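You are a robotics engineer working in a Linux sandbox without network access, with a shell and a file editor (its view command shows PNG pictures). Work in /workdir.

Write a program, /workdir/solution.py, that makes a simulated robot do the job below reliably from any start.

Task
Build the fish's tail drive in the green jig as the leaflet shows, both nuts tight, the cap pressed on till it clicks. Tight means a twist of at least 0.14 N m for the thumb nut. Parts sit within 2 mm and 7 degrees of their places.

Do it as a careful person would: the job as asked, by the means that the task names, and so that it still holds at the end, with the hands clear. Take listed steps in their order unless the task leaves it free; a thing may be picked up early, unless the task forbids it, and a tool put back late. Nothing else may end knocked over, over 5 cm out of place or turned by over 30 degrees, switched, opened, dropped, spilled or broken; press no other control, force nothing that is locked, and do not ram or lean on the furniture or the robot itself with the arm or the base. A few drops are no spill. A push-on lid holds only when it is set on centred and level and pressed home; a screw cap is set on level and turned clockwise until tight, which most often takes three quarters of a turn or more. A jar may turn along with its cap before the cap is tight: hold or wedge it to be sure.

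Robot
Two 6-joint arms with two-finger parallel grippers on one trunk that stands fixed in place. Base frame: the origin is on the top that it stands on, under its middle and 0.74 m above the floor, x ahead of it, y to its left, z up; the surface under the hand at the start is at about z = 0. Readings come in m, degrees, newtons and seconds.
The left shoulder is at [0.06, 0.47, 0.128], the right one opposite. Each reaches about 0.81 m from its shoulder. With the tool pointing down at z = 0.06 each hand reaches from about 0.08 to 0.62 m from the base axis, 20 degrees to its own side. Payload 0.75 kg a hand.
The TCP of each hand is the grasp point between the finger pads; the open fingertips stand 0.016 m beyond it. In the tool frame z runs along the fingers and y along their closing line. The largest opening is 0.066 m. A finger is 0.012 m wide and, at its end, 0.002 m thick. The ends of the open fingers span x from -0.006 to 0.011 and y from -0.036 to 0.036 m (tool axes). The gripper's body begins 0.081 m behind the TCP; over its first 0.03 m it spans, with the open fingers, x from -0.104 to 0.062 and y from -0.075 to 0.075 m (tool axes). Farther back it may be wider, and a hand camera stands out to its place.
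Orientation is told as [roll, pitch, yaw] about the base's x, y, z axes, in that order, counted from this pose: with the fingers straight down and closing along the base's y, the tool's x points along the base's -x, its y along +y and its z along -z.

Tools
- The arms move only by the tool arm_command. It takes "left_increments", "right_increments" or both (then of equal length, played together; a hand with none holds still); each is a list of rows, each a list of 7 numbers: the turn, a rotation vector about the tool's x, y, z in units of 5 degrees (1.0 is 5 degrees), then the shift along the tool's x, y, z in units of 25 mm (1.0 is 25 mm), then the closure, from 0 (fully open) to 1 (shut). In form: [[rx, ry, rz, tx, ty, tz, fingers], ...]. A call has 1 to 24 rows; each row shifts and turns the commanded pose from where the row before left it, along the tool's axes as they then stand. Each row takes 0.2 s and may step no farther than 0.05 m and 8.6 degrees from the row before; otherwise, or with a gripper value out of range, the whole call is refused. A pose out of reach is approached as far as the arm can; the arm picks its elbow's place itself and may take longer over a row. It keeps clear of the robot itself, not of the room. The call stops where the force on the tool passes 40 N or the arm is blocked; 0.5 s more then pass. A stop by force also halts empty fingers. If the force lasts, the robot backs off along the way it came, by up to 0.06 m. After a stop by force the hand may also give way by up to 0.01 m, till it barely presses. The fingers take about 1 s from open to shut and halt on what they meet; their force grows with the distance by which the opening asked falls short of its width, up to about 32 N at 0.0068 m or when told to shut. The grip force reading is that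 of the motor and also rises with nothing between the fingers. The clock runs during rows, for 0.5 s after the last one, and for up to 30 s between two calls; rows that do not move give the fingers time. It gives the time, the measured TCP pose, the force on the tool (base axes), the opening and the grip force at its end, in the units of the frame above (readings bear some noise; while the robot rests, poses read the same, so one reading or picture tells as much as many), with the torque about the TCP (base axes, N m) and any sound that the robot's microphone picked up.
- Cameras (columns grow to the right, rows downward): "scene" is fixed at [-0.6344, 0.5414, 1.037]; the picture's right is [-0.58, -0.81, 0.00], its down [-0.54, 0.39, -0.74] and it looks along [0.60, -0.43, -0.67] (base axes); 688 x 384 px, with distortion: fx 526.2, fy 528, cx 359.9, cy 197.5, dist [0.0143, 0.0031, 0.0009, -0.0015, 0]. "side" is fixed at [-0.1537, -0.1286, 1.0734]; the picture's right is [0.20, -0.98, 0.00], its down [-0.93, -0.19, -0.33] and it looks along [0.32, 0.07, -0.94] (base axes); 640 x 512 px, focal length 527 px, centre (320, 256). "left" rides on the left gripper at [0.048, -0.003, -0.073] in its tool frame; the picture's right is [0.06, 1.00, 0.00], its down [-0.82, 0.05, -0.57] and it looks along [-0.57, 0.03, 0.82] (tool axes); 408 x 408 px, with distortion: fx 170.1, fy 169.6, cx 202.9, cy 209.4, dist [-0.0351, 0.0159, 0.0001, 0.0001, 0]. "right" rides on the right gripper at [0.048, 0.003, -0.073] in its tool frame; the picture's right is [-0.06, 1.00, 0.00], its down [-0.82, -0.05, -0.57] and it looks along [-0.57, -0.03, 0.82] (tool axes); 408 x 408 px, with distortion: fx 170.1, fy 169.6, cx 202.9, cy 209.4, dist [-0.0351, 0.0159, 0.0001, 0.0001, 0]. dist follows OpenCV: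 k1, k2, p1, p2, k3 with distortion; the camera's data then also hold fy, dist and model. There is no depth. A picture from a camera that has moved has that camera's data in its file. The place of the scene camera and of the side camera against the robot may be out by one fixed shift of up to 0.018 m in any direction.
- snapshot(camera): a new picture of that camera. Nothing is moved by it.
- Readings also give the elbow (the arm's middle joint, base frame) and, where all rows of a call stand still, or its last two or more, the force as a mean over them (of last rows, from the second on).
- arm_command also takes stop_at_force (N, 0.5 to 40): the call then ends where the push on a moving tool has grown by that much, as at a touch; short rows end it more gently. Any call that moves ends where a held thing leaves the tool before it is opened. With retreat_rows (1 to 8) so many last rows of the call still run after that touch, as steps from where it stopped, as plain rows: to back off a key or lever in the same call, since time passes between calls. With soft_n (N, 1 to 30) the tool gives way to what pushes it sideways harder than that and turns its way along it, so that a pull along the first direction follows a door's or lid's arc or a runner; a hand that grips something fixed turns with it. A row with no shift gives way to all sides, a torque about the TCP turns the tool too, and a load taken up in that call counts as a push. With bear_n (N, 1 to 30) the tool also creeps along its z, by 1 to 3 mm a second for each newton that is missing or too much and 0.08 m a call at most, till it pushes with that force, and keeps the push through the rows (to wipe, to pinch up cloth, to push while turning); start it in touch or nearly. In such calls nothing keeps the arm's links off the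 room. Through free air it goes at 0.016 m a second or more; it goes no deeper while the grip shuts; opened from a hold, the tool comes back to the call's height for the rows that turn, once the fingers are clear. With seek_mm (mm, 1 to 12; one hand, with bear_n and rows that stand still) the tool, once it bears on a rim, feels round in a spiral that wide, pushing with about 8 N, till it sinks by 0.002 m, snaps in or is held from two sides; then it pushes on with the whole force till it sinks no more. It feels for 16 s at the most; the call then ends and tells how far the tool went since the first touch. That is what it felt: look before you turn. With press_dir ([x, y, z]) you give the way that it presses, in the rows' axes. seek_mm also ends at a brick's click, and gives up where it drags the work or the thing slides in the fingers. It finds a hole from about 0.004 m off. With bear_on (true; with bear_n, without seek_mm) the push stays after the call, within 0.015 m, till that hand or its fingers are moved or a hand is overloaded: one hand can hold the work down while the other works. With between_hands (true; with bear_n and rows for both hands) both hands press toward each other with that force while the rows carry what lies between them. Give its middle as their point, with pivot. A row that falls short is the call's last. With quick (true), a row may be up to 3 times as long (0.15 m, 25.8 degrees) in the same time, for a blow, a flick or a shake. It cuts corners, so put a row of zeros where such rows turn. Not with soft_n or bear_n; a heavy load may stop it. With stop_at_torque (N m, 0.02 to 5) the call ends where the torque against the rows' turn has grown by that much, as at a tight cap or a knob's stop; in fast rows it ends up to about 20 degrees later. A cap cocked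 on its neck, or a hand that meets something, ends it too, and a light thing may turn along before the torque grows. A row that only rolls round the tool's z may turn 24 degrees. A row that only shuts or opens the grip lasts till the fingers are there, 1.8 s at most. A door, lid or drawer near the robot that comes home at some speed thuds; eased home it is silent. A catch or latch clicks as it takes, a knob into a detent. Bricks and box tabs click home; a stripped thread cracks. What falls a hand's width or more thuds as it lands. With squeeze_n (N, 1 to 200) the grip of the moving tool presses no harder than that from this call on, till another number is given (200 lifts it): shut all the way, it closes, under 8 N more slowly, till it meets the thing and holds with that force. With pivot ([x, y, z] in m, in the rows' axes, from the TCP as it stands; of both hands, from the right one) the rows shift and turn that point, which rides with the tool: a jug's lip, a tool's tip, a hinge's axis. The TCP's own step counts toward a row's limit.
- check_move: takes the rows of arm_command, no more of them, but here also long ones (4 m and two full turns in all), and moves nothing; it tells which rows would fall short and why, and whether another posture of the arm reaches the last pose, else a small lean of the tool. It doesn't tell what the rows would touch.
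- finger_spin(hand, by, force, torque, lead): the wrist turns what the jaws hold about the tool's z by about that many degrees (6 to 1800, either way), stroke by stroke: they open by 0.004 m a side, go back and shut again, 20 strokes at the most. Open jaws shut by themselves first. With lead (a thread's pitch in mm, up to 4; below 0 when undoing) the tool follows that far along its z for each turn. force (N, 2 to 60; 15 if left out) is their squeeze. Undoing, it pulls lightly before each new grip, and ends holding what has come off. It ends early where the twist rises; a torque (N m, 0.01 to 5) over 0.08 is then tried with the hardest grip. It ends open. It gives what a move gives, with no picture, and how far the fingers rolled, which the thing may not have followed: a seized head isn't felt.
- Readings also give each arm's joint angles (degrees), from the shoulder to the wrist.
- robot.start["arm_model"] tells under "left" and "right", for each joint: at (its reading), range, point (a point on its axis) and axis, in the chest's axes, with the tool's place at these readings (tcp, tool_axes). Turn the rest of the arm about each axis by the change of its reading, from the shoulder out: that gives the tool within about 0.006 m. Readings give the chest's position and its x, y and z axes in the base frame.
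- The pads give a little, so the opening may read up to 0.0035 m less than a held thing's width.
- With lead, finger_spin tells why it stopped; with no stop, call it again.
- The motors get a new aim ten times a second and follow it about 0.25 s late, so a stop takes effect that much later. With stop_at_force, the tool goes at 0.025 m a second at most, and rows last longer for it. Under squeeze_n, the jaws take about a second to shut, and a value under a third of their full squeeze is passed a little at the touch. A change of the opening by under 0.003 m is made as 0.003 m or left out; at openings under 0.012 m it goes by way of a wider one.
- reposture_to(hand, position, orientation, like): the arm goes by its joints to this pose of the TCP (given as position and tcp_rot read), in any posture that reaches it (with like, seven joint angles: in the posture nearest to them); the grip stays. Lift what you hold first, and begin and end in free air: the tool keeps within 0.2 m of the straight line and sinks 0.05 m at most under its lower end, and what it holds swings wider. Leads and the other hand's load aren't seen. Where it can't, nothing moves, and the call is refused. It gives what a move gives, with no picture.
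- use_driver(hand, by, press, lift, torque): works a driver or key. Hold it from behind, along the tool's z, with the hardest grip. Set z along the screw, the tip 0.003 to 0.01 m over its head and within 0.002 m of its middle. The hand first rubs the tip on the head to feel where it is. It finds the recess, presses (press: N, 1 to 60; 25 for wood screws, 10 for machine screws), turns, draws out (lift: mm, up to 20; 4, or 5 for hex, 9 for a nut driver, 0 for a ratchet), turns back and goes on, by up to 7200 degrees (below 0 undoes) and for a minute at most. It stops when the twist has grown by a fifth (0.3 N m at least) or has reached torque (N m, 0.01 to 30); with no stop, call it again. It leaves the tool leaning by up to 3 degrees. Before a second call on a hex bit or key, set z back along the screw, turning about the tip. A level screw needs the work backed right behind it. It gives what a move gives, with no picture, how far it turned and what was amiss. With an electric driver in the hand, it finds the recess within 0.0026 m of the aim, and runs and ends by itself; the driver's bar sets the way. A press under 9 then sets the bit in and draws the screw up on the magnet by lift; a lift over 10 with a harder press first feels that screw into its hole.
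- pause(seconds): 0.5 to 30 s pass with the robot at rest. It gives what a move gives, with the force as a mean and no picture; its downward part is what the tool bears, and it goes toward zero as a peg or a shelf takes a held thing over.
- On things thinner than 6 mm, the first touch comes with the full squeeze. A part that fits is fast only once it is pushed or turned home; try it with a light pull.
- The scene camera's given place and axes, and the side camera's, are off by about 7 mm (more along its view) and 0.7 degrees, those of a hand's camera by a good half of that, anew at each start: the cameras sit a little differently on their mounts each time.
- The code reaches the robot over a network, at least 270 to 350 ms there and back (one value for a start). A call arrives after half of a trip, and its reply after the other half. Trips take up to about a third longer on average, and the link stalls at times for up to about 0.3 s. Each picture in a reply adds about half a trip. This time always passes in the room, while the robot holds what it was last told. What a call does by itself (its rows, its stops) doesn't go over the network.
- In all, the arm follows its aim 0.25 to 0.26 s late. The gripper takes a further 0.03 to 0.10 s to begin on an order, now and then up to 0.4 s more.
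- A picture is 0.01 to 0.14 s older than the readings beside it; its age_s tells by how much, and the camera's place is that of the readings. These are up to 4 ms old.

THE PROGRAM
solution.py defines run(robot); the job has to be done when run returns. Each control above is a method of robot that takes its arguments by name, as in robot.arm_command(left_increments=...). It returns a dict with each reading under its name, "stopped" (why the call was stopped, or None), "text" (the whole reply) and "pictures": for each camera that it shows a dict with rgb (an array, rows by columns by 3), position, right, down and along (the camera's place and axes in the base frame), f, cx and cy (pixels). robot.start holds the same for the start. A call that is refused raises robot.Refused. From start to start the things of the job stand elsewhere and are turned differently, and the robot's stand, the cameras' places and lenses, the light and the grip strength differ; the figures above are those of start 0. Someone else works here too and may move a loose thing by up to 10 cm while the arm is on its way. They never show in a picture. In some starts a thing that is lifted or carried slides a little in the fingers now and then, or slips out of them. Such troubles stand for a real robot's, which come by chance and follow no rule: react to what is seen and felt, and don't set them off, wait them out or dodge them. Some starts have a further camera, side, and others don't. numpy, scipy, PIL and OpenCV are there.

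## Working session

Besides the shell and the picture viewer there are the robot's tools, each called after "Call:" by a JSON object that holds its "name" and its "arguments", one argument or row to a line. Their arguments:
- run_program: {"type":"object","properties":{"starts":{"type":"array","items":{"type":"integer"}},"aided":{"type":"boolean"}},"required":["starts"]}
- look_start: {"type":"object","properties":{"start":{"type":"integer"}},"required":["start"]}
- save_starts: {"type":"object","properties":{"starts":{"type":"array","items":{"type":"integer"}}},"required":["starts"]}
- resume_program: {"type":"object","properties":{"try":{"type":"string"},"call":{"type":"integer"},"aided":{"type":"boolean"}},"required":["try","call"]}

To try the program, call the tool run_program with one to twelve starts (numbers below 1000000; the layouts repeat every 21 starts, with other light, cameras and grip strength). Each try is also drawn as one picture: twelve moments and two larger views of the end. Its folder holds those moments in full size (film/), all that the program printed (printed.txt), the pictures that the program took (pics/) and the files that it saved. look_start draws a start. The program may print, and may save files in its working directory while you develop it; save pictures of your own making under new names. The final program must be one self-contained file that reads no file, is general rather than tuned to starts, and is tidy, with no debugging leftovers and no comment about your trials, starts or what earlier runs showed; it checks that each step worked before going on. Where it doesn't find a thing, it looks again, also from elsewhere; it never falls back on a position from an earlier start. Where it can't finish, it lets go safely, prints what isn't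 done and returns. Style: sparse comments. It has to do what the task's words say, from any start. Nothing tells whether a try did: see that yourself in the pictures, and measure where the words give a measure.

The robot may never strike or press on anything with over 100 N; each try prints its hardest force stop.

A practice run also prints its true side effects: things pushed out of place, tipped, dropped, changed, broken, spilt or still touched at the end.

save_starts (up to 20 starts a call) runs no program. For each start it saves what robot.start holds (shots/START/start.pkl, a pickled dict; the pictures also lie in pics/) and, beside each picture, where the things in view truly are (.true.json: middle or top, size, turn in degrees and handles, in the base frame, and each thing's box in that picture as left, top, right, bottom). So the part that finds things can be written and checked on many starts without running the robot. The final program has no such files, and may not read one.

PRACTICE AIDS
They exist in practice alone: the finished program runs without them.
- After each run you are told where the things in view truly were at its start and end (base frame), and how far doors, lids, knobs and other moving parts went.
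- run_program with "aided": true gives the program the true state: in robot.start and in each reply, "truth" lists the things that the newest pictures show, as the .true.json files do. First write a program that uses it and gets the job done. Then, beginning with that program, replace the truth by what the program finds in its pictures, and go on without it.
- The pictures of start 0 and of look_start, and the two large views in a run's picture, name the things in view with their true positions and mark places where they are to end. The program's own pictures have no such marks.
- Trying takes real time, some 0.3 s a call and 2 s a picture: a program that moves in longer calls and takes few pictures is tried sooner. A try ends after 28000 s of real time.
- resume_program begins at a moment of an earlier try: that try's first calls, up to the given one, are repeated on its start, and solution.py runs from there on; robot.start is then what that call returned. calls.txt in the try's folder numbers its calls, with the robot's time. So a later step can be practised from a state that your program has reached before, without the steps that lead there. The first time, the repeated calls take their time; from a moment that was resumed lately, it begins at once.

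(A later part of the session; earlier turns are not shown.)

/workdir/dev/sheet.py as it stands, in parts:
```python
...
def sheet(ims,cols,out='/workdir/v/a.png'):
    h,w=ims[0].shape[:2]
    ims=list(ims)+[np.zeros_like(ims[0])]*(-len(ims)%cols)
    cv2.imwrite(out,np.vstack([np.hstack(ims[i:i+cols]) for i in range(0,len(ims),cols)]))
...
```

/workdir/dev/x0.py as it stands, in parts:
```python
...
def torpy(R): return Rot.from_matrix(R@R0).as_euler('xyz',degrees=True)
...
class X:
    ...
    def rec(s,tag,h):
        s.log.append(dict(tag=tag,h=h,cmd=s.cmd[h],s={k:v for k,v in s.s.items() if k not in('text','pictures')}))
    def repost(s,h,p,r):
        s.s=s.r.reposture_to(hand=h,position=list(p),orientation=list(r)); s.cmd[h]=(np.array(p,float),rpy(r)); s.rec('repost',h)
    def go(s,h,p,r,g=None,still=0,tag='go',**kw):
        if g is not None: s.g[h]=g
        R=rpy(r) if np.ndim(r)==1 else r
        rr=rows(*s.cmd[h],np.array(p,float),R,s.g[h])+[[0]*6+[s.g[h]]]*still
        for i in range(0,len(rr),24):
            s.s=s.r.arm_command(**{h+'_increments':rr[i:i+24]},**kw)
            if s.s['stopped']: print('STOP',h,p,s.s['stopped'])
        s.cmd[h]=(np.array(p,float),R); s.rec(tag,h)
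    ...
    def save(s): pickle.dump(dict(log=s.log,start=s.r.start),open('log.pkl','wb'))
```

View /workdir/v/a.png

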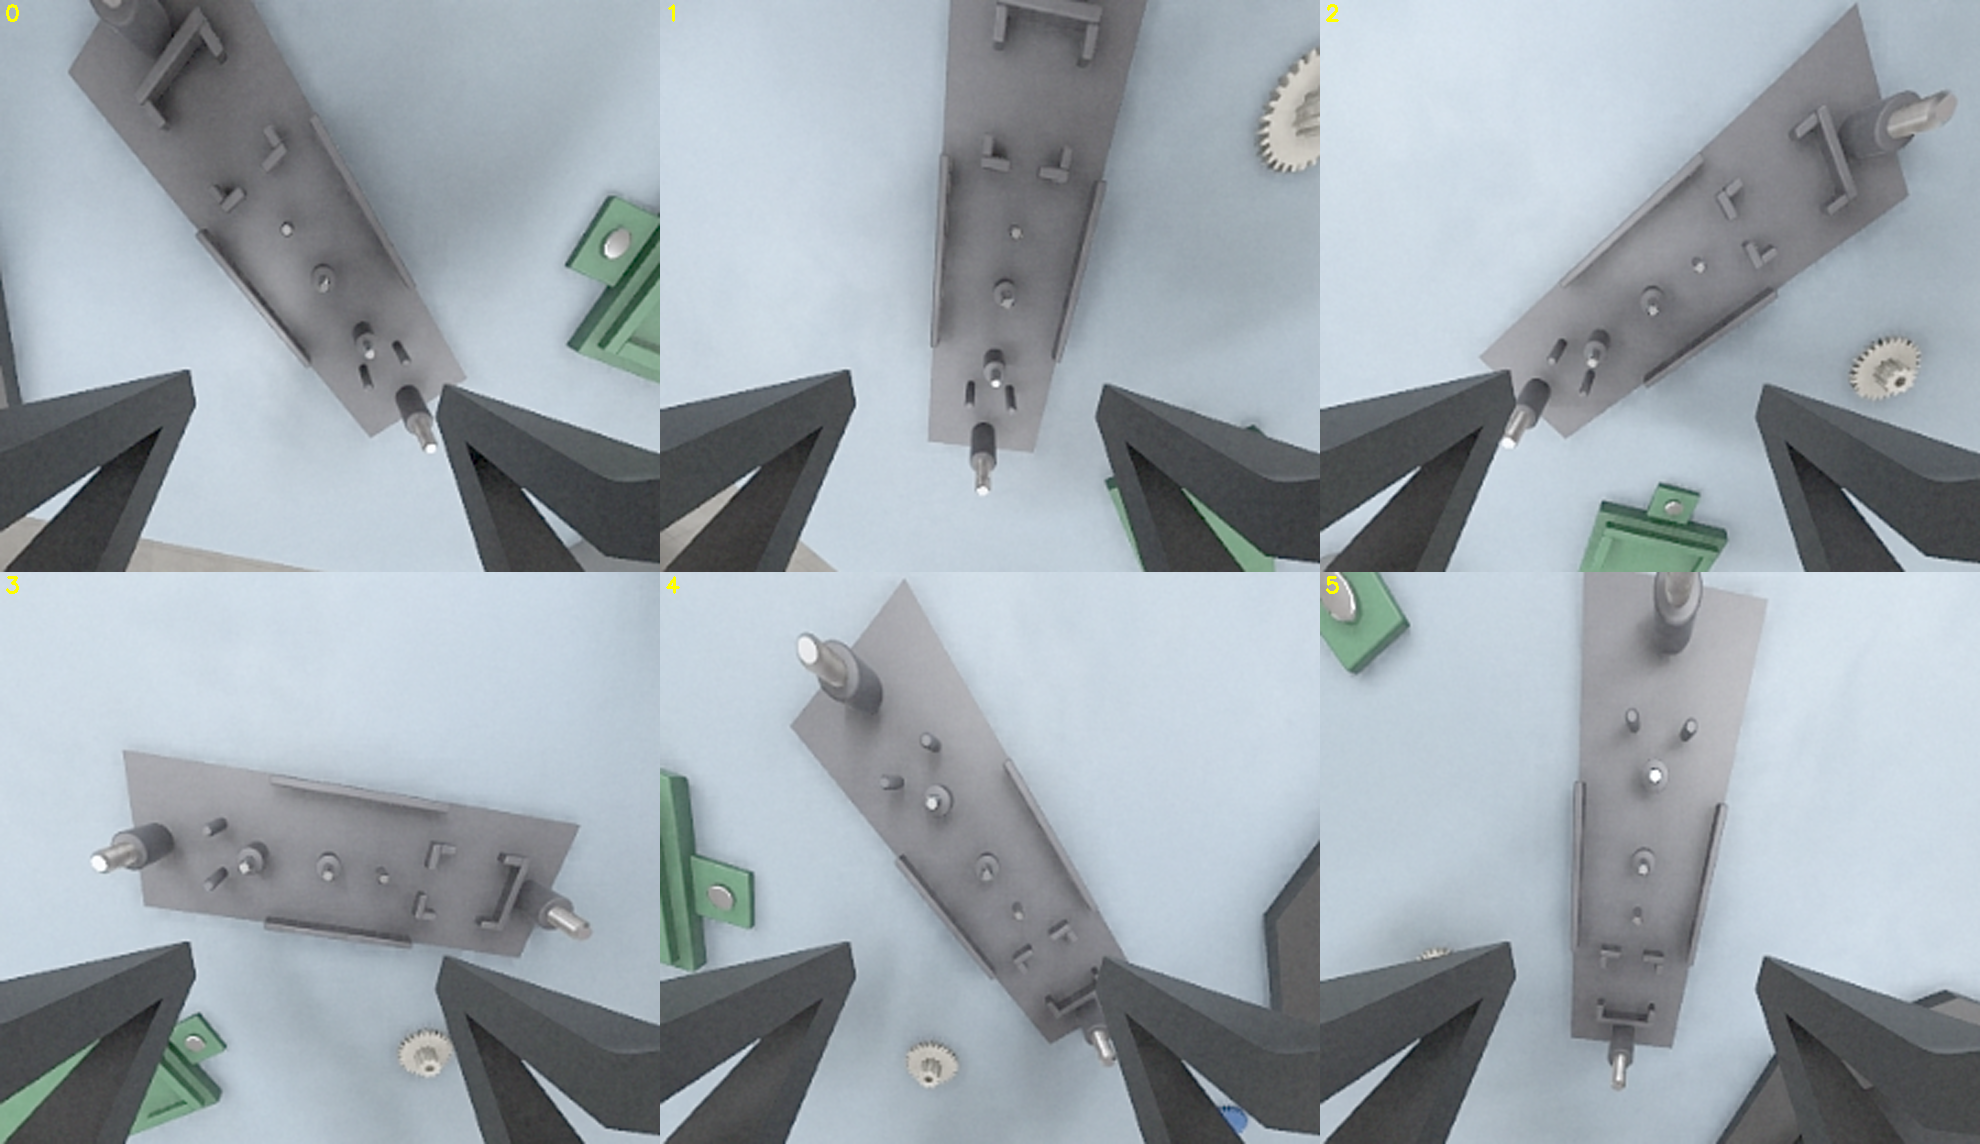

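View /workdir/v/b.png

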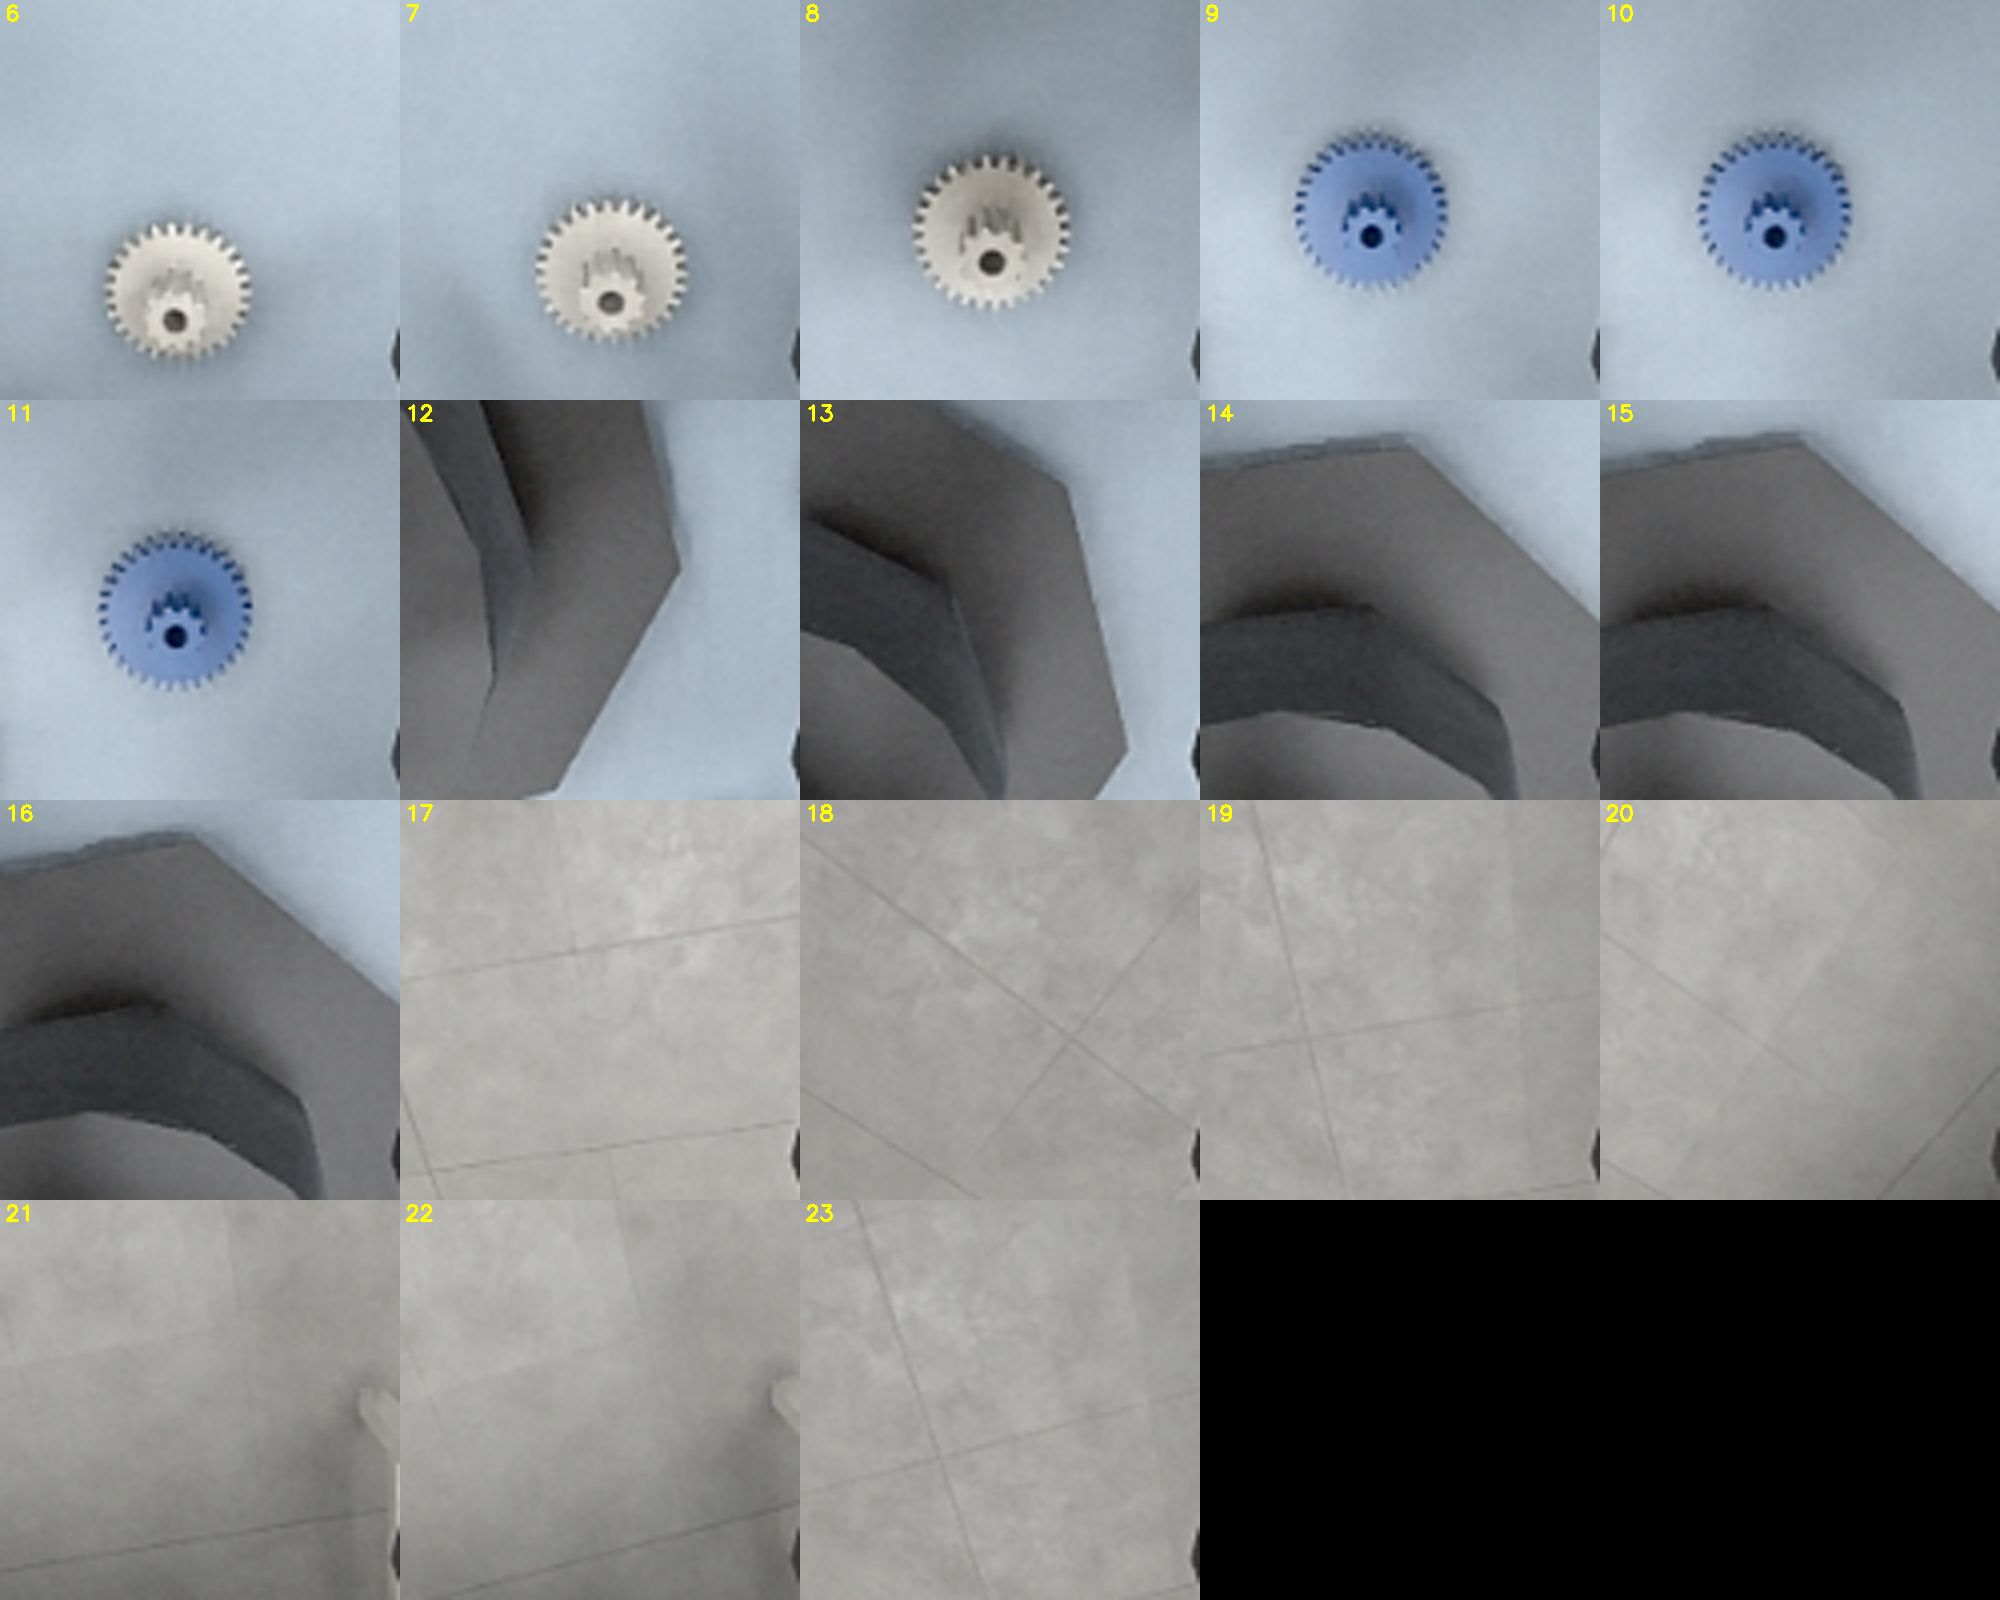

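```bash
cd /workdir; cat runs/004_start4/printed.txt | head; python3 -c "
import sys; sys.path.insert(0,'dev')
from x0 import *
L=pickle.load(open('runs/004_start4/log.pkl','rb'))['log']
for l in L[:42]:
    if l['tag']=='snap': continue
    h=l['h'];s=l['s']
    print(s['time'],l['cmd'][0].round(3),torpy(l['cmd'][1]).round(0),s[h+'_position'],s[h+'_tcp_rot'],s[h+'_joint angles'],s['stopped'],[ (k,v) for k,v in s.items() if not k.startswith(('left_','right_','chest','truth','time','stopped'))])
"
```

```text
1.1 [ 0.33 -0.2   0.3 ] [0. 0. 0.] [0.332, -0.1967, 0.2858] [-1.2, 1.4, 0.1] [45.1, 7.8, 0.0, 69.0, 0.2, 105.0, 45.0] None []
2.5 [0.25 0.2  0.25] [0. 0. 0.] [0.2526, 0.1991, 0.243] [1.1, 0.8, 0.1] [54.6, -4.2, 0.0, 92.1, 0.0, 93.5, 54.6] None []
3.5 [0.25 0.2  0.25] [0. 0. 0.] [0.2523, 0.1995, 0.2423] [1.2, 0.8, 0.1] [54.6, -4.2, 0.0, 92.2, 0.0, 93.5, 54.6] None [("left joints allow a turn about the tool's z of", [230.0, -120.0])]
10.3 [0.125 0.258 0.12 ] [   0.    0. -170.] [0.1252, 0.2588, 0.1161] [-0.7, -0.1, -169.6] [72.9, -21.4, 0.0, 133.6, 0.0, 68.5, -96.8] None [("left joints allow a turn about the tool's z of", [70.0, -270.0])]
11.7 [0.105 0.255 0.085] [   0.    0. -170.] [0.1061, 0.2538, 0.0837] [0.0, 0.0, -169.9] [78.0, -18.8, 0.0, 138.2, -0.1, 60.5, -91.9] None [("left joints allow a turn about the tool's z of", [80.0, -260.0])]
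14.6 [0.114 0.242 0.085] [   0.    0. -125.] [0.1112, 0.2466, 0.0808] [-0.6, 0.7, -125.2] [77.2, -16.1, 0.0, 136.6, -0.2, 60.5, -48.0] None [("left joints allow a turn about the tool's z of", [120.0, -220.0])]
17.5 [0.128 0.238 0.085] [  0.   0. -80.] [0.1273, 0.2421, 0.081] [0.0, 1.0, -80.4] [73.6, -14.5, 0.0, 135.0, -0.2, 60.4, -6.8] None [("left joints allow a turn about the tool's z of", [160.0, -180.0])]
20.4 [0.141 0.247 0.085] [  0.   0. -35.] [0.1413, 0.2475, 0.0809] [0.5, 0.8, -35.5] [69.9, -14.6, 0.0, 135.2, 0.1, 60.4, 34.3] None [("left joints allow a turn about the tool's z of", [210.0, -140.0])]
23.3 [0.145 0.261 0.085] [ 0.  0. 10.] [0.1439, 0.2615, 0.0824] [0.8, 0.2, 10.2] [68.0, -17.2, 0.0, 137.3, 0.1, 60.8, 78.1] None [("left joints allow a turn about the tool's z of", [250.0, -90.0])]
26.4 [0.136 0.274 0.085] [ 0.  0. 55.] [0.1368, 0.2745, 0.083] [0.6, -0.5, 54.9] [68.6, -20.4, 0.0, 139.8, 0.0, 61.3, 123.5] None [("left joints allow a turn about the tool's z of", [290.0, -50.0])]
28.1 [0.136 0.274 0.12 ] [ 0.  0. 55.] [0.1357, 0.2781, 0.1131] [1.3, -1.0, 55.0] [68.5, -23.6, 0.0, 135.9, 0.0, 69.3, 123.5] None [("left joints allow a turn about the tool's z of", [290.0, -50.0])]
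29.2 [0.136 0.274 0.12 ] [ 0.  0. 55.] [0.1359, 0.2779, 0.115] [1.0, -0.8, 54.9] [68.5, -24.0, 0.0, 135.8, 0.0, 69.4, 123.4] None [("left joints allow a turn about the tool's z of", [290.0, -50.0])]
30.8 [0.225 0.255 0.12 ] [ 0.  0. 55.] [0.2225, 0.2591, 0.1155] [0.9, -0.4, 55.0] [52.4, -12.3, 0.0, 125.6, 0.0, 67.7, 107.3] None [("left joints allow a turn about the tool's z of", [280.0, -60.0])]
32.4 [0.225 0.255 0.05 ] [ 0.  0. 55.] [0.2247, 0.2557, 0.0503] [0.1, 0.0, 55.0] [52.4, -5.2, 0.0, 132.6, 0.0, 52.7, 107.3] None [("left joints allow a turn about the tool's z of", [280.0, -60.0])]
36.5 [0.225 0.255 0.05 ] [  0.   0. -35.] [0.2245, 0.2563, 0.0477] [0.2, 0.4, -34.5] [52.5, -4.7, 0.0, 132.7, -0.1, 52.5, 18.0] None [("left joints allow a turn about the tool's z of", [190.0, -150.0])]
40.6 [0.225 0.255 0.05 ] [   0.    0. -125.] [0.2238, 0.2565, 0.0476] [-0.5, 0.2, -124.6] [52.5, -4.7, 0.0, 132.7, -0.1, 52.6, -72.0] None [("left joints allow a turn about the tool's z of", [100.0, -240.0])]
42.5 [0.225 0.255 0.12 ] [   0.    0. -125.] [0.2217, 0.2599, 0.1105] [-1.6, 0.6, -124.8] [52.5, -11.7, 0.0, 126.0, -0.1, 67.3, -72.2] None [("left joints allow a turn about the tool's z of", [100.0, -240.0])]
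43.6 [0.225 0.255 0.12 ] [   0.    0. -125.] [0.2216, 0.2599, 0.1112] [-1.6, 0.6, -124.8] [52.5, -11.7, 0.0, 125.9, -0.1, 67.5, -72.2] None [("left joints allow a turn about the tool's z of", [100.0, -240.0])]
45.6 [0.216 0.433 0.12 ] [   0.    0. -125.] [0.2152, 0.4339, 0.1193] [-0.3, 0.2, -125.1] [13.5, -35.8, 0.0, 142.7, -0.3, 73.3, -111.5] None [("left joints allow a turn about the tool's z of", [60.0, -280.0])]
47.0 [0.216 0.433 0.05 ] [   0.    0. -125.] [0.2156, 0.4337, 0.0687] [-0.1, 0.2, -125.0] [13.4, -30.5, 0.0, 150.1, -0.3, 60.5, -111.5] None [('left hand out of reach, approached as far as the arm can', "row 3 (row 3: the arm would meet the robot's body; short by 0.019 m and 0.0 degrees)"), ("left joints allow a turn about the tool's z of", [60.0, 0.0])]
48.5 [0.216 0.433 0.05 ] [  0.   0. -35.] [0.2149, 0.4341, 0.068] [-0.4, 0.1, -124.5] [13.4, -30.3, 0.0, 150.2, -0.3, 60.4, -111.0] None [('left hand out of reach, approached as far as the arm can', "row 1 (row 1: the arm would meet the robot's body; short by 0.0 m and 6.0 degrees)"), ("left joints allow a turn about the tool's z of", [60.0, 0.0])]
50.0 [0.216 0.433 0.05 ] [ 0.  0. 55.] [0.2148, 0.4342, 0.0678] [-0.4, 0.1, -124.5] [13.4, -30.3, 0.0, 150.2, -0.3, 60.4, -111.0] None [('left hand out of reach, approached as far as the arm can', "row 1 (row 1: the arm would meet the robot's body; short by 0.0 m and 7.0 degrees)"), ("left joints allow a turn about the tool's z of", [60.0, 0.0])]
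51.9 [0.216 0.433 0.12 ] [ 0.  0. 55.] [0.2122, 0.4344, 0.1326] [-1.1, -0.2, -124.6] [13.4, -36.6, 0.0, 140.5, -0.2, 77.1, -111.2] None [("left joints allow a turn about the tool's z of", [60.0, -280.0])]
53.0 [0.216 0.433 0.12 ] [ 0.  0. 55.] [0.2125, 0.4346, 0.1329] [-1.1, -0.2, -124.6] [13.4, -36.6, 0.0, 140.4, -0.2, 77.3, -111.2] None [("left joints allow a turn about the tool's z of", [60.0, -280.0])]
54.6 [0.349 0.408 0.12 ] [ 0.  0. 70.] [0.134, 0.4475, 0.1384] [0.2, -0.1, -115.4] [16.7, -58.1, 0.0, 147.9, 0.1, 90.1, -98.7] None [('left hand out of reach, approached as far as the arm can', "row 4 (row 4: the arm would meet the robot's body; short by 0.027 m and 3.0 degrees)"), ("left joints allow a turn about the tool's z of", [70.0, 0.0])]
55.6 [0.349 0.408 0.05 ] [ 0.  0. 70.] [0.1338, 0.4475, 0.1382] [0.1, -0.1, -115.3] [16.7, -58.1, 0.0, 147.9, 0.1, 90.1, -98.7] None [('left hand out of reach, approached as far as the arm can', "row 1 (row 1: the arm would meet the robot's body; short by 0.023 m and 0.0 degrees)"), ("left joints allow a turn about the tool's z of", [70.0, 0.0])]
58.5 [0.349 0.408 0.05 ] [ 0.  0. 25.] [0.1332, 0.4477, 0.1381] [0.1, -0.1, -160.1] [16.7, -58.1, 0.0, 148.0, 0.1, 90.1, -143.5] None [("left joints allow a turn about the tool's z of", [30.0, -20.0])]
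61.0 [0.349 0.408 0.05 ] [  0.   0. -20.] [0.133, 0.4464, 0.1377] [0.1, -0.1, 166.5] [17.7, -58.1, 0.0, 148.1, 0.1, 90.1, -175.8] None [('left hand out of reach, approached as far as the arm can', 'row 6 (row 6: joint 6 at its end (1 is at the shoulder); short by 0.002 m and 5.0 degrees)'), ("left joints allow a turn about the tool's z of", [0.0, -50.0])]
```

```bash
cd /workdir; cat > dev/kin.py <<'E'
import numpy as np
from scipy.spatial.transform import Rotation as Rot
R0=np.diag([-1.,1,-1])
def rpy(r): return Rot.from_euler('xyz',r,degrees=True).as_matrix()@R0
def torpy(R): return Rot.from_matrix(R@R0).as_euler('xyz',degrees=True)
def expm(v): return Rot.from_rotvec(v).as_matrix()
def logm(R): return Rot.from_matrix(R).as_rotvec()
J6=[0,1,3,4,5,6]
class Kin:
    def __init__(s,start,h):
        m=start['arm_model'][h]
        s.q0=np.radians(np.array(m['at'])[J6]); s.pt=np.array(m['point'])[J6]+[0,0,0.128]
        s.ax=np.array(m['axis'])[J6]; s.ax/=np.linalg.norm(s.ax,axis=1)[:,None]
        s.p=np.array(m['tcp'])+[0,0,0.128]
        u,_,v=np.linalg.svd(np.array(m['tool_axes']).T); s.R=u@v
    def fk(s,q,jac=False):
        R=np.eye(3);t=np.zeros(3);A=[];P=[]
        for i in range(6):
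            A.append(R@s.ax[i]);P.append(R@s.pt[i]+t)
            E=expm(s.ax[i]*(q[i]-s.q0[i])); t=t+R@(s.pt[i]-E@s.pt[i]); R=R@E
        p=R@s.p+t
        if jac:
            A=np.array(A);P=np.array(P); return p,R@s.R,np.vstack([np.cross(A,p-P).T,A.T])
        return p,R@s.R
    def ik(s,p,R,q):
        q=q.copy()
        for i in range(20):
            a,b,J=s.fk(q,True); e=np.r_[p-a,logm(R@b.T)]
            q+=np.linalg.solve(J,e)
            if np.abs(e).max()<1e-7: break
        return q
E
cat > solution.py <<'E'
import sys; sys.path.insert(0,'/workdir/dev')
from x0 import *
from kin import *
def run(robot):
    x=X(robot)
    rng=np.random.default_rng(0)
    for h,sg in (('left',1),('right',-1)):
        x.repost(h,[0.3,0.25*sg,0.26],[0,0,0])
    for h,sg in (('left',1),('right',-1)):
        K=Kin(robot.start,h)
        x.go(h,[0.18,0.04*sg,0.26],[0,0,0],still=2)
        x.go(h,[0.18,0.04*sg,0.12],[0,0,0],still=2)
        q=K.ik(*x.cmd[h],np.radians(np.array(x.s[h+'_joint angles'])[J6]))
        if h=='left':
          for j in range(6):
            for d in [0.4]*4+[-0.4]*8+[0.4]*4:
                q[j]+=np.radians(d); x.go(h,*K.fk(q),still=3,tag='id')
        for i in range(25):
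            q2=q+np.radians(rng.normal(0,1.0,6)); x.go(h,*K.fk(q2),still=3,tag='id')
        for i in range(3):
            x.s=robot.pause(seconds=3); x.rec('pause',h)
        x.go(h,[0.18,0.04*sg,0.26],[0,0,0],still=2)
        x.go(h,[0.3,0.25*sg,0.26],[0,0,0],still=2)
    x.save()
E
```

```text
(no output)
```

Call:
{"name": "run_program", "arguments": {
  "starts": [4]
}}

```text
start 4: the program ran to its end; ended at 286 s after 162 calls; force stops 0; side effects: none; picture: runs/005_start4/film.png
truly, at the start (base frame, m): drive chassis middle [0.125, 0.258, 0.024], turned -125.0 degrees; drive motor middle [0.349, 0.408, 0.008], turned 70.0 degrees; crown gear middle [0.225, 0.255, 0.008], turned 63.0 degrees; middle gear middle [0.216, 0.433, 0.008], turned 66.0 degrees; sector gear middle [0.338, 0.046, 0.017], turned -20.0 degrees; gear bridge middle [0.03, -0.198, 0.015], turned -123.0 degrees; fin arm middle [0.247, -0.109, 0.011], turned 71.0 degrees; tail fin middle [0.19, -0.265, 0.095], turned 29.0 degrees; thumb nut middle [0.254, 0.013, 0.008], turned -12.0 degrees; thumb nut middle [0.33, -0.194, 0.008], turned -132.0 degrees; shaft cap middle [0.068, -0.343, 0.007], turned 45.0 degrees; leaflet middle [0.494, 0.081, 0.133], turned -95.0 degrees; fin stand middle [0.19, -0.265, 0.012], turned -61.0 degrees; bridge rest middle [0.029, -0.2, 0.006], turned -123.0 degrees
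truly, at the end (base frame, m): drive chassis middle [0.125, 0.258, 0.024], turned -125.0 degrees; drive motor middle [0.349, 0.408, 0.008], turned 70.0 degrees; crown gear middle [0.225, 0.255, 0.008], turned 63.0 degrees; middle gear middle [0.216, 0.433, 0.008], turned 66.0 degrees; sector gear middle [0.338, 0.046, 0.017], turned -20.0 degrees; gear bridge middle [0.03, -0.198, 0.015], turned -123.0 degrees; fin arm middle [0.247, -0.109, 0.011], turned 71.0 degrees; tail fin middle [0.19, -0.265, 0.095], turned 29.0 degrees; thumb nut middle [0.254, 0.013, 0.008], turned -12.0 degrees; thumb nut middle [0.33, -0.194, 0.008], turned -132.0 degrees; shaft cap middle [0.068, -0.343, 0.007], turned 45.0 degrees; fin stand middle [0.19, -0.265, 0.012], turned -61.0 degrees; leaflet middle [0.494, 0.081, 0.133], turned -95.0 degrees; bridge rest middle [0.029, -0.2, 0.006], turned -123.0 degrees
```

```bash
cd /workdir; cat > dev/an1.py <<'E'
import sys; sys.path.insert(0,'dev')
from kin import *; import pickle
np.set_printoptions(precision=2,suppress=True,linewidth=200)
D=pickle.load(open('runs/005_start4/log.pkl','rb'));L=D['log']
E={'left':[],'right':[]}
for n,l in enumerate(L):
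    h=l['h'];s=l['s'];K=Kin(D['start'],h)
    qr=np.radians(np.array(s[h+'_joint angles'])[J6])
    q=K.ik(np.array(s[h+'_position']),rpy(s[h+'_tcp_rot']),qr)
    qc=K.ik(*l['cmd'],qr)
    J=K.fk(q,True)[2]
    W=np.r_[s.get(h+'_mean force',s[h+'_ft_force']),s[h+'_moment']]
    E[h].append(np.r_[np.degrees(qc-q),J.T@W])
    if n<56 or l['tag']=='pause': print(l['tag'],h,np.degrees(q),np.degrees(qc-q),J.T@W)
for h in E:
    e=np.array(E[h])[2:]
    for j in range(6):
        k=np.polyfit(e[:,6+j],e[:,j],1); print(h,j,k,np.std(np.polyval(k,e[:,6+j])-e[:,j]).round(3),e[:,j].min().round(2),e[:,j].max().round(2))
E
python3 dev/an1.py
```

```text
repost left [42.77 -5.09 91.1  -0.09 95.23 42.51] [-0.28 -1.1  -0.07  0.12 -0.03 -0.06] [ 0.14 -0.1  -2.56  0.16 -1.48  0.04]
repost right [42.66 -5.02 91.07  0.14 94.83 42.53] [-0.16 -1.17 -0.05 -0.11  0.37 -0.07] [ 0.53  0.01 -2.87  0.34 -2.23 -0.01]
go left [ 74.46  19.16  59.18  -0.01 102.59  74.41] [-0.06 -0.13 -1.22  0.05  0.43 -0.05] [-0.03  0.98  3.2  -0.01  2.14 -0.02]
go left [74.47 19.46 84.62  0.06 76.25 74.4 ] [-0.07 -0.19 -0.02 -0.02 -0.1  -0.06] [ 0.08 -1.28 -1.25  0.04 -0.15  0.01]
id left [74.68 19.59 84.68 -0.1  76.23 74.46] [ 0.11 -0.32 -0.08  0.14 -0.08 -0.12] [-0.17 -1.19 -0.7   0.05  0.09  0.04]
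id left [74.93 19.69 84.61 -0.1  76.2  74.4 ] [ 0.27 -0.42 -0.    0.14 -0.06 -0.06] [-0.27 -1.17 -1.02 -0.19 -0.03  0.01]
id left [75.4  19.65 84.82 -0.07 75.93 74.47] [ 0.19 -0.38 -0.22  0.11  0.22 -0.13] [-0.12 -1.26 -1.05 -0.16 -0.12 -0.02]
id left [75.63 19.73 84.83  0.17 76.11 74.24] [ 0.36 -0.47 -0.23 -0.13  0.04  0.1 ] [-0.22 -0.47  0.76 -0.21  0.64 -0.02]
id left [75.65 19.73 84.91  0.17 76.03 73.95] [-0.05 -0.47 -0.31 -0.13  0.12  0.38] [ 0.17 -0.36  0.51 -0.02  0.47  0.  ]
id left [75.27 19.76 84.85  0.14 76.16 73.98] [-0.07 -0.5  -0.24 -0.1  -0.02  0.36] [ 0.06 -0.33  0.3  -0.06  0.38  0.01]
id left [74.71 19.76 84.89  0.14 76.12 73.92] [ 0.09 -0.49 -0.29 -0.1   0.03  0.42] [ 0.09 -0.57 -0.14  0.01  0.16  0.04]
id left [74.34 19.78 84.9   0.24 76.12 73.83] [ 0.06 -0.52 -0.3  -0.2   0.03  0.51] [ 0.13 -0.72 -0.61 -0.04 -0.09 -0.04]
id left [74.15 19.79 84.93  0.14 76.04 73.96] [-0.15 -0.53 -0.33 -0.1   0.11  0.38] [ 0.14 -0.82 -1.31  0.18 -0.47  0.03]
id left [73.62 19.82 84.98  0.14 75.98 73.94] [-0.03 -0.55 -0.37 -0.1   0.17  0.4 ] [ 0.11 -0.29  0.14 -0.03  0.08 -0.03]
id left [73.24 19.87 84.94  0.17 75.87 74.15] [-0.05 -0.6  -0.34 -0.13  0.28  0.19] [ 0.06 -0.53 -0.94  0.15 -0.27  0.02]
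id left [72.76 19.91 84.9   0.21 76.09 74.15] [ 0.04 -0.64 -0.29 -0.17  0.06  0.18] [ 0.1  -0.34 -0.5  -0.05 -0.34  0.  ]
id left [72.98 19.84 85.04  0.17 75.79 74.28] [ 0.22 -0.58 -0.44 -0.13  0.35  0.05] [-0.17 -0.67 -1.13  0.05 -0.33  0.03]
id left [73.36 19.82 85.11  0.17 75.74 74.37] [ 0.24 -0.55 -0.51 -0.13  0.41 -0.03] [-0.24 -1.01 -1.61 -0.04 -0.58 -0.01]
id left [73.71 19.85 85.07  0.22 75.97 74.2 ] [ 0.29 -0.58 -0.47 -0.17  0.17  0.13] [-0.2  -0.09  0.27 -0.2   0.14 -0.01]
id left [74.26 19.89 85.06  0.19 76.03 74.36] [ 0.13 -0.63 -0.46 -0.15  0.11 -0.03] [-0.11 -0.43 -0.63  0.05 -0.15  0.02]
id left [74.28 20.11 85.07  0.08 76.2  74.51] [ 0.11 -0.44 -0.47 -0.04 -0.05 -0.17] [-0.19 -0.05  1.72  0.02  1.14  0.03]
id left [74.28 20.31 85.04  0.11 75.93 74.5 ] [ 0.11 -0.24 -0.43 -0.07  0.21 -0.16] [-0.17 -0.73  0.25  0.01  0.74  0.04]
id left [74.33 20.82 85.11  0.   76.05 74.18] [ 0.06 -0.35 -0.51  0.04  0.09  0.16] [-0.01 -0.19  1.32 -0.    0.9   0.03]
id left [74.31 21.06 84.97  0.08 76.07 74.13] [ 0.09 -0.19 -0.37 -0.03  0.08  0.21] [ 0.07 -0.91 -0.02 -0.06  0.57 -0.02]
id left [74.33 21.06 85.04  0.09 76.32 74.14] [ 0.07 -0.59 -0.44 -0.05 -0.17  0.2 ] [ 0.05  0.43  2.14 -0.09  1.22 -0.03]
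id left [74.33 21.09 84.97  0.19 76.38 74.11] [ 0.07 -1.03 -0.37 -0.15 -0.24  0.22] [ 0.11  0.73  0.84 -0.11  0.14 -0.03]
id left [74.36 21.06 84.98  0.12 76.29 74.16] [ 0.04 -1.4  -0.37 -0.08 -0.14  0.17] [ 0.12  1.02  0.41  0.11 -0.36 -0.01]
id left [74.31 21.06 84.94 -0.   76.39 74.25] [ 0.09 -1.79 -0.34  0.05 -0.24  0.09] [-0.26  1.46 -0.37 -0.02 -0.95 -0.  ]
id left [74.32 20.63 84.97  0.01 76.38 74.26] [ 0.08 -1.76 -0.36  0.03 -0.24  0.08] [ 0.02  1.04 -1.33 -0.02 -1.38 -0.01]
id left [74.29 20.33 84.95 -0.01 76.38 74.24] [ 0.1  -1.86 -0.35  0.05 -0.24  0.1 ] [ 0.07  1.26 -1.   -0.04 -1.3   0.01]
id left [74.29 19.93 85.01  0.   76.31 74.24] [ 0.11 -1.87 -0.4   0.04 -0.17  0.1 ] [-0.05  1.4  -0.55 -0.09 -1.16 -0.02]
id left [74.29 19.56 84.87 -0.04 76.61 74.24] [ 0.11 -1.89 -0.26  0.08 -0.46  0.09] [ 0.16  1.85  0.33  0.04 -0.7   0.  ]
id left [74.3  19.5  84.87  0.   76.15 74.25] [ 0.1  -1.44 -0.26  0.04 -0.01  0.09] [ 0.01  0.34 -2.18 -0.05 -1.62 -0.04]
id left [74.3  19.47 84.9   0.13 76.08 74.22] [ 0.1  -1.01 -0.3  -0.09  0.06  0.12] [ 0.27 -0.16 -1.84  0.   -1.28 -0.03]
id left [74.3  19.47 84.91  0.13 76.07 74.22] [ 0.1  -0.61 -0.31 -0.09  0.08  0.12] [-0.13 -0.61 -1.74  0.05 -0.84  0.03]
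id left [74.29 19.45 84.99  0.13 76.01 74.21] [ 0.1  -0.18 -0.39 -0.09  0.13  0.12] [ 0.13 -1.1  -0.96 -0.07 -0.06 -0.02]
id left [74.31 19.5  85.07  0.07 76.08 74.24] [ 0.09 -0.24 -0.07 -0.03  0.07  0.1 ] [ 0.09 -1.34 -1.17 -0.   -0.37  0.  ]
id left [74.31 19.53 85.74 -0.02 76.07 74.27] [ 0.08 -0.27 -0.34  0.06  0.07  0.07] [ 0.1  -1.31 -1.5   0.01 -0.32 -0.07]
id left [74.33 19.51 85.82 -0.01 76.33 74.28] [ 0.07 -0.24 -0.02  0.05 -0.18  0.06] [ 0.01 -1.08 -0.69  0.   -0.16 -0.01]
id left [74.31 19.56 86.33  0.05 76.31 74.24] [ 0.09 -0.3  -0.12 -0.01 -0.16  0.1 ] [-0.05 -1.24 -1.57 -0.05 -0.51 -0.03]
id left [74.32 19.62 86.3   0.02 76.38 74.25] [ 0.08 -0.36 -0.49  0.02 -0.23  0.09] [ 0.03  0.26  2.07 -0.04  1.26 -0.02]
id left [74.31 19.6  86.29  0.18 76.24 74.3 ] [ 0.09 -0.33 -0.89 -0.14 -0.09  0.04] [ 0.14  0.27  1.21 -0.05  0.9  -0.03]
id left [74.3  19.62 86.11  0.14 76.18 74.3 ] [ 0.1  -0.36 -1.11 -0.1  -0.03  0.03] [-0.1   0.93  2.85 -0.01  1.8   0.  ]
id left [74.31 19.64 85.65  0.15 76.2  74.31] [ 0.09 -0.38 -1.05 -0.11 -0.06  0.02] [0.09 1.21 2.77 0.07 1.46 0.01]
id left [74.3  19.61 85.1   0.12 76.16 74.32] [ 0.1  -0.35 -0.9  -0.08 -0.01  0.02] [-0.01  0.95  2.98  0.01  1.64  0.02]
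id left [74.35 19.65 84.87  0.13 75.94 74.37] [ 0.05 -0.38 -1.06 -0.09  0.2  -0.03] [-0.02  0.43  1.74  0.02  1.26  0.01]
id left [74.35 19.66 84.21  0.11 76.27 74.37] [ 0.05 -0.4  -0.81 -0.07 -0.12 -0.04] [-0.06  1.01  3.25  0.02  1.8  -0.02]
id left [74.33 19.67 84.02  0.12 76.04 74.35] [ 0.07 -0.41 -1.02 -0.08  0.11 -0.01] [-0.07  0.29  1.11  0.03  0.85  0.03]
id left [74.29 19.63 84.1   0.18 75.8  74.3 ] [ 0.11 -0.37 -0.7  -0.14  0.35  0.04] [-0.12 -0.58 -0.7   0.08 -0.08  0.04]
id left [74.3  19.68 84.09  0.03 75.93 74.35] [ 0.09 -0.41 -0.28  0.02  0.21 -0.01] [-0.19 -1.   -1.09  0.06 -0.4   0.01]
id left [74.31 19.71 84.26  0.01 76.15 74.35] [ 0.09 -0.44 -0.05  0.03  0.   -0.02] [-0.16 -1.16 -1.12 -0.1  -0.19  0.02]
id left [74.35 19.71 85.25 -0.03 75.67 74.4 ] [ 0.05 -0.44 -0.64  0.07  0.48 -0.06] [ 0.12 -1.07 -1.98 -0.07 -0.91 -0.02]
id left [74.31 19.71 85.28  0.07 75.66 74.34] [ 0.09 -0.45 -0.67  0.37  0.49 -0.  ] [-0.2  -0.72 -0.98 -0.18 -0.39 -0.04]
id left [74.35 19.75 85.23  0.64 75.93 74.23] [ 0.05 -0.48 -0.63  0.2   0.22  0.11] [ 0.06  0.03  1.47 -0.07  0.92 -0.  ]
id left [74.34 19.77 85.17  1.07 75.97 74.12] [ 0.06 -0.51 -0.57  0.17  0.17  0.22] [ 0.09 -0.05  0.73 -0.05  0.66 -0.03]
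id left [74.34 19.75 85.24  1.4  75.91 74.33] [ 0.06 -0.48 -0.63  0.24  0.24  0.01] [ 0.11 -0.48 -0.04 -0.1   0.29 -0.08]
pause left [74.54 20.48 83.16  0.15 75.57 75.15] [ 0.18 -1.58 -0.46 -0.22 -0.23  0.27] [-0.04  1.5   0.01  0.07 -0.58  0.  ]
pause left [74.55 20.33 83.2   0.1  75.46 75.17] [ 0.17 -1.43 -0.5  -0.17 -0.12  0.24] [-0.03  1.18 -0.25  0.1  -0.68 -0.02]
pause left [74.51 20.3  83.09  0.13 75.51 75.03] [ 0.2  -1.4  -0.39 -0.2  -0.16  0.39] [-0.02  0.92 -0.43  0.09 -0.69  0.  ]
pause right [73.52 20.33 84.72  0.25 75.01 75.02] [-0.08 -0.5  -0.43  0.1  -0.11  0.16] [ 0.02 -0.96 -1.57 -0.02 -0.52 -0.01]
pause right [73.52 20.4  84.69  0.22 75.07 75.02] [-0.08 -0.57 -0.39  0.13 -0.17  0.16] [ 0.02 -0.67 -1.11 -0.01 -0.36 -0.04]
pause right [73.47 20.41 84.73  0.32 75.04 75.05] [-0.03 -0.59 -0.43  0.03 -0.14  0.13] [ 0.01 -0.51 -0.76 -0.04 -0.17 -0.03]
left 0 [-0.33  0.09] 0.079 -0.2 0.36
left 1 [-0.3 -0.7] 0.377 -1.89 -0.16
left 2 [-0.12 -0.51] 0.207 -1.2 0.08
left 3 [-0.8  -0.02] 0.122 -0.47 0.37
left 4 [-0.02  0.06] 0.217 -0.51 0.67
left 5 [-1.41  0.06] 0.182 -0.6 0.51
right 0 [-0.73  0.02] 0.133 -0.22 0.53
right 1 [-0.35 -0.75] 0.512 -2.02 -0.01
right 2 [-0.14 -0.58] 0.242 -1.18 0.02
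right 3 [-0.52 -0.05] 0.128 -0.29 0.21
right 4 [-0.02 -0.02] 0.276 -0.54 0.45
right 5 [-1.45  0.1 ] 0.217 -0.45 0.67
```

```bash
cd /workdir; cat > solution.py <<'E'
import sys; sys.path.insert(0,'/workdir/dev')
from x0 import *
from kin import *
def run(robot):
    x=X(robot)
    for h,sg in (('left',1),('right',-1)):
        x.repost(h,[0.3,0.25*sg,0.26],[0,0,0])
    h='left'
    K=Kin(robot.start,h)
    x.go(h,[0.18,0.04,0.26],[0,0,0],still=2)
    x.go(h,[0.18,0.04,0.08],[0,0,0],still=2)
    q=K.ik(*x.cmd[h],np.radians(np.array(x.s[h+'_joint angles'])[J6]))
    for j,pre,d in ((0,0.6,0.04),(1,0.5,0.04),(2,-1.5,-0.05),(4,1,0.1),(3,1,0.1)):
        q[j]+=np.radians(pre); x.go(h,*K.fk(q),still=2,tag='pre%d'%j)
        for i in range(22):
            q[j]+=np.radians(d); x.go(h,*K.fk(q),still=0,tag='id%d'%j)
        for i in range(4):
            x.go(h,*K.fk(q),still=0,tag='hold%d'%j)
    x.save()
E
```

```text
(no output)
```

Call:
{"name": "run_program", "arguments": {
  "starts": [4],
  "aided": true
}}

```text
start 4: the program ran to its end; ended at 150 s after 139 calls; force stops 0; side effects: none; picture: runs/006_start4/film.png
truly, at the start (base frame, m): drive chassis middle [0.125, 0.258, 0.024], turned -125.0 degrees; drive motor middle [0.349, 0.408, 0.008], turned 70.0 degrees; crown gear middle [0.225, 0.255, 0.008], turned 63.0 degrees; middle gear middle [0.216, 0.433, 0.008], turned 66.0 degrees; sector gear middle [0.338, 0.046, 0.017], turned -20.0 degrees; gear bridge middle [0.03, -0.198, 0.015], turned -123.0 degrees; fin arm middle [0.247, -0.109, 0.011], turned 71.0 degrees; tail fin middle [0.19, -0.265, 0.095], turned 29.0 degrees; thumb nut middle [0.254, 0.013, 0.008], turned -12.0 degrees; thumb nut middle [0.33, -0.194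, 0.008], turned -132.0 degrees; shaft cap middle [0.068, -0.343, 0.007], turned 45.0 degrees; leaflet middle [0.494, 0.081, 0.133], turned -95.0 degrees; fin stand middle [0.19, -0.265, 0.012], turned -61.0 degrees; bridge rest middle [0.029, -0.2, 0.006], turned -123.0 degrees
truly, at the end (base frame, m): drive chassis middle [0.125, 0.258, 0.024], turned -125.0 degrees; drive motor middle [0.349, 0.408, 0.008], turned 70.0 degrees; crown gear middle [0.225, 0.255, 0.008], turned 63.0 degrees; middle gear middle [0.216, 0.433, 0.008], turned 66.0 degrees; sector gear middle [0.338, 0.046, 0.017], turned -20.0 degrees; gear bridge middle [0.03, -0.198, 0.015], turned -123.0 degrees; fin arm middle [0.247, -0.109, 0.011], turned 71.0 degrees; tail fin middle [0.19, -0.265, 0.095], turned 29.0 degrees; thumb nut middle [0.254, 0.013, 0.008], turned -12.0 degrees; thumb nut middle [0.33, -0.194, 0.008], turned -132.0 degrees; shaft cap middle [0.068, -0.343, 0.007], turned 45.0 degrees; bridge rest middle [0.029, -0.2, 0.006], turned -123.0 degrees; fin stand middle [0.19, -0.265, 0.012], turned -61.0 degrees; leaflet middle [0.494, 0.081, 0.133], turned -95.0 degrees
```

```bash
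cd /workdir; cat > dev/plot.py <<'E'
import cv2,numpy as np
def plot(series,w=900,h=260,title=''):
    im=np.full((h,w,3),255,np.uint8)
    series=[np.array(s,float) for s in series]
    series=[s if s.ndim==2 else np.c_[np.arange(len(s)),s] for s in series]
    a=np.vstack(series); lo=np.nanmin(a,0); hi=np.nanmax(a,0)+1e-9
    cols=[(255,0,0),(0,0,255),(0,150,0),(200,0,200),(0,150,200),(0,0,0)]
    for k in range(5):
        y=int(h-15-(h-30)*k/4); cv2.line(im,(50,y),(w,y),(220,220,220)); cv2.putText(im,'%.2f'%(lo[1]+(hi[1]-lo[1])*k/4),(0,y+4),0,0.4,(0,0,0))
    for s,c in zip(series,cols*3):
        P=np.c_[55+(s[:,0]-lo[0])/(hi[0]-lo[0])*(w-65),h-15-(s[:,1]-lo[1])/(hi[1]-lo[1])*(h-30)].astype(np.int32)
        for p in P: cv2.circle(im,tuple(map(int,p)),2,c,-1)
    cv2.putText(im,title+' x:%.3f..%.3f'%(lo[0],hi[0]),(60,12),0,0.45,(0,0,0))
    return im
E
cat > dev/an2.py <<'E'
import sys,glob; sys.path.insert(0,'dev')
from kin import *; import pickle; from plot import *; from sheet import *
D=pickle.load(open(sorted(glob.glob('runs/*/log.pkl'))[-1],'rb'));L=D['log'][3:]
Q=[];C=[]
for n,l in enumerate(L):
    h=l['h'];s=l['s'];K=Kin(D['start'],h)
    qr=np.radians(np.array(s[h+'_joint angles'])[J6])
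    q=K.ik(np.array(s[h+'_position']),rpy(s[h+'_tcp_rot']),qr)
    Q.append(np.degrees(q));C.append(np.degrees(K.ik(*l['cmd'],qr)))
Q=np.array(Q);C=np.array(C);R=np.array([np.array(l['s']['left_joint angles'])[J6] for l in L])
P=np.array([l['s']['left_position'] for l in L])*1000
sheet([plot([Q[:,j],C[:,j],R[:,j]],title='j%d'%j) for j in range(5)]+[plot([P[:,j]],title='xyz'[j]) for j in range(3)],2)
E
python3 dev/an2.py
```

```text
(no output)
```

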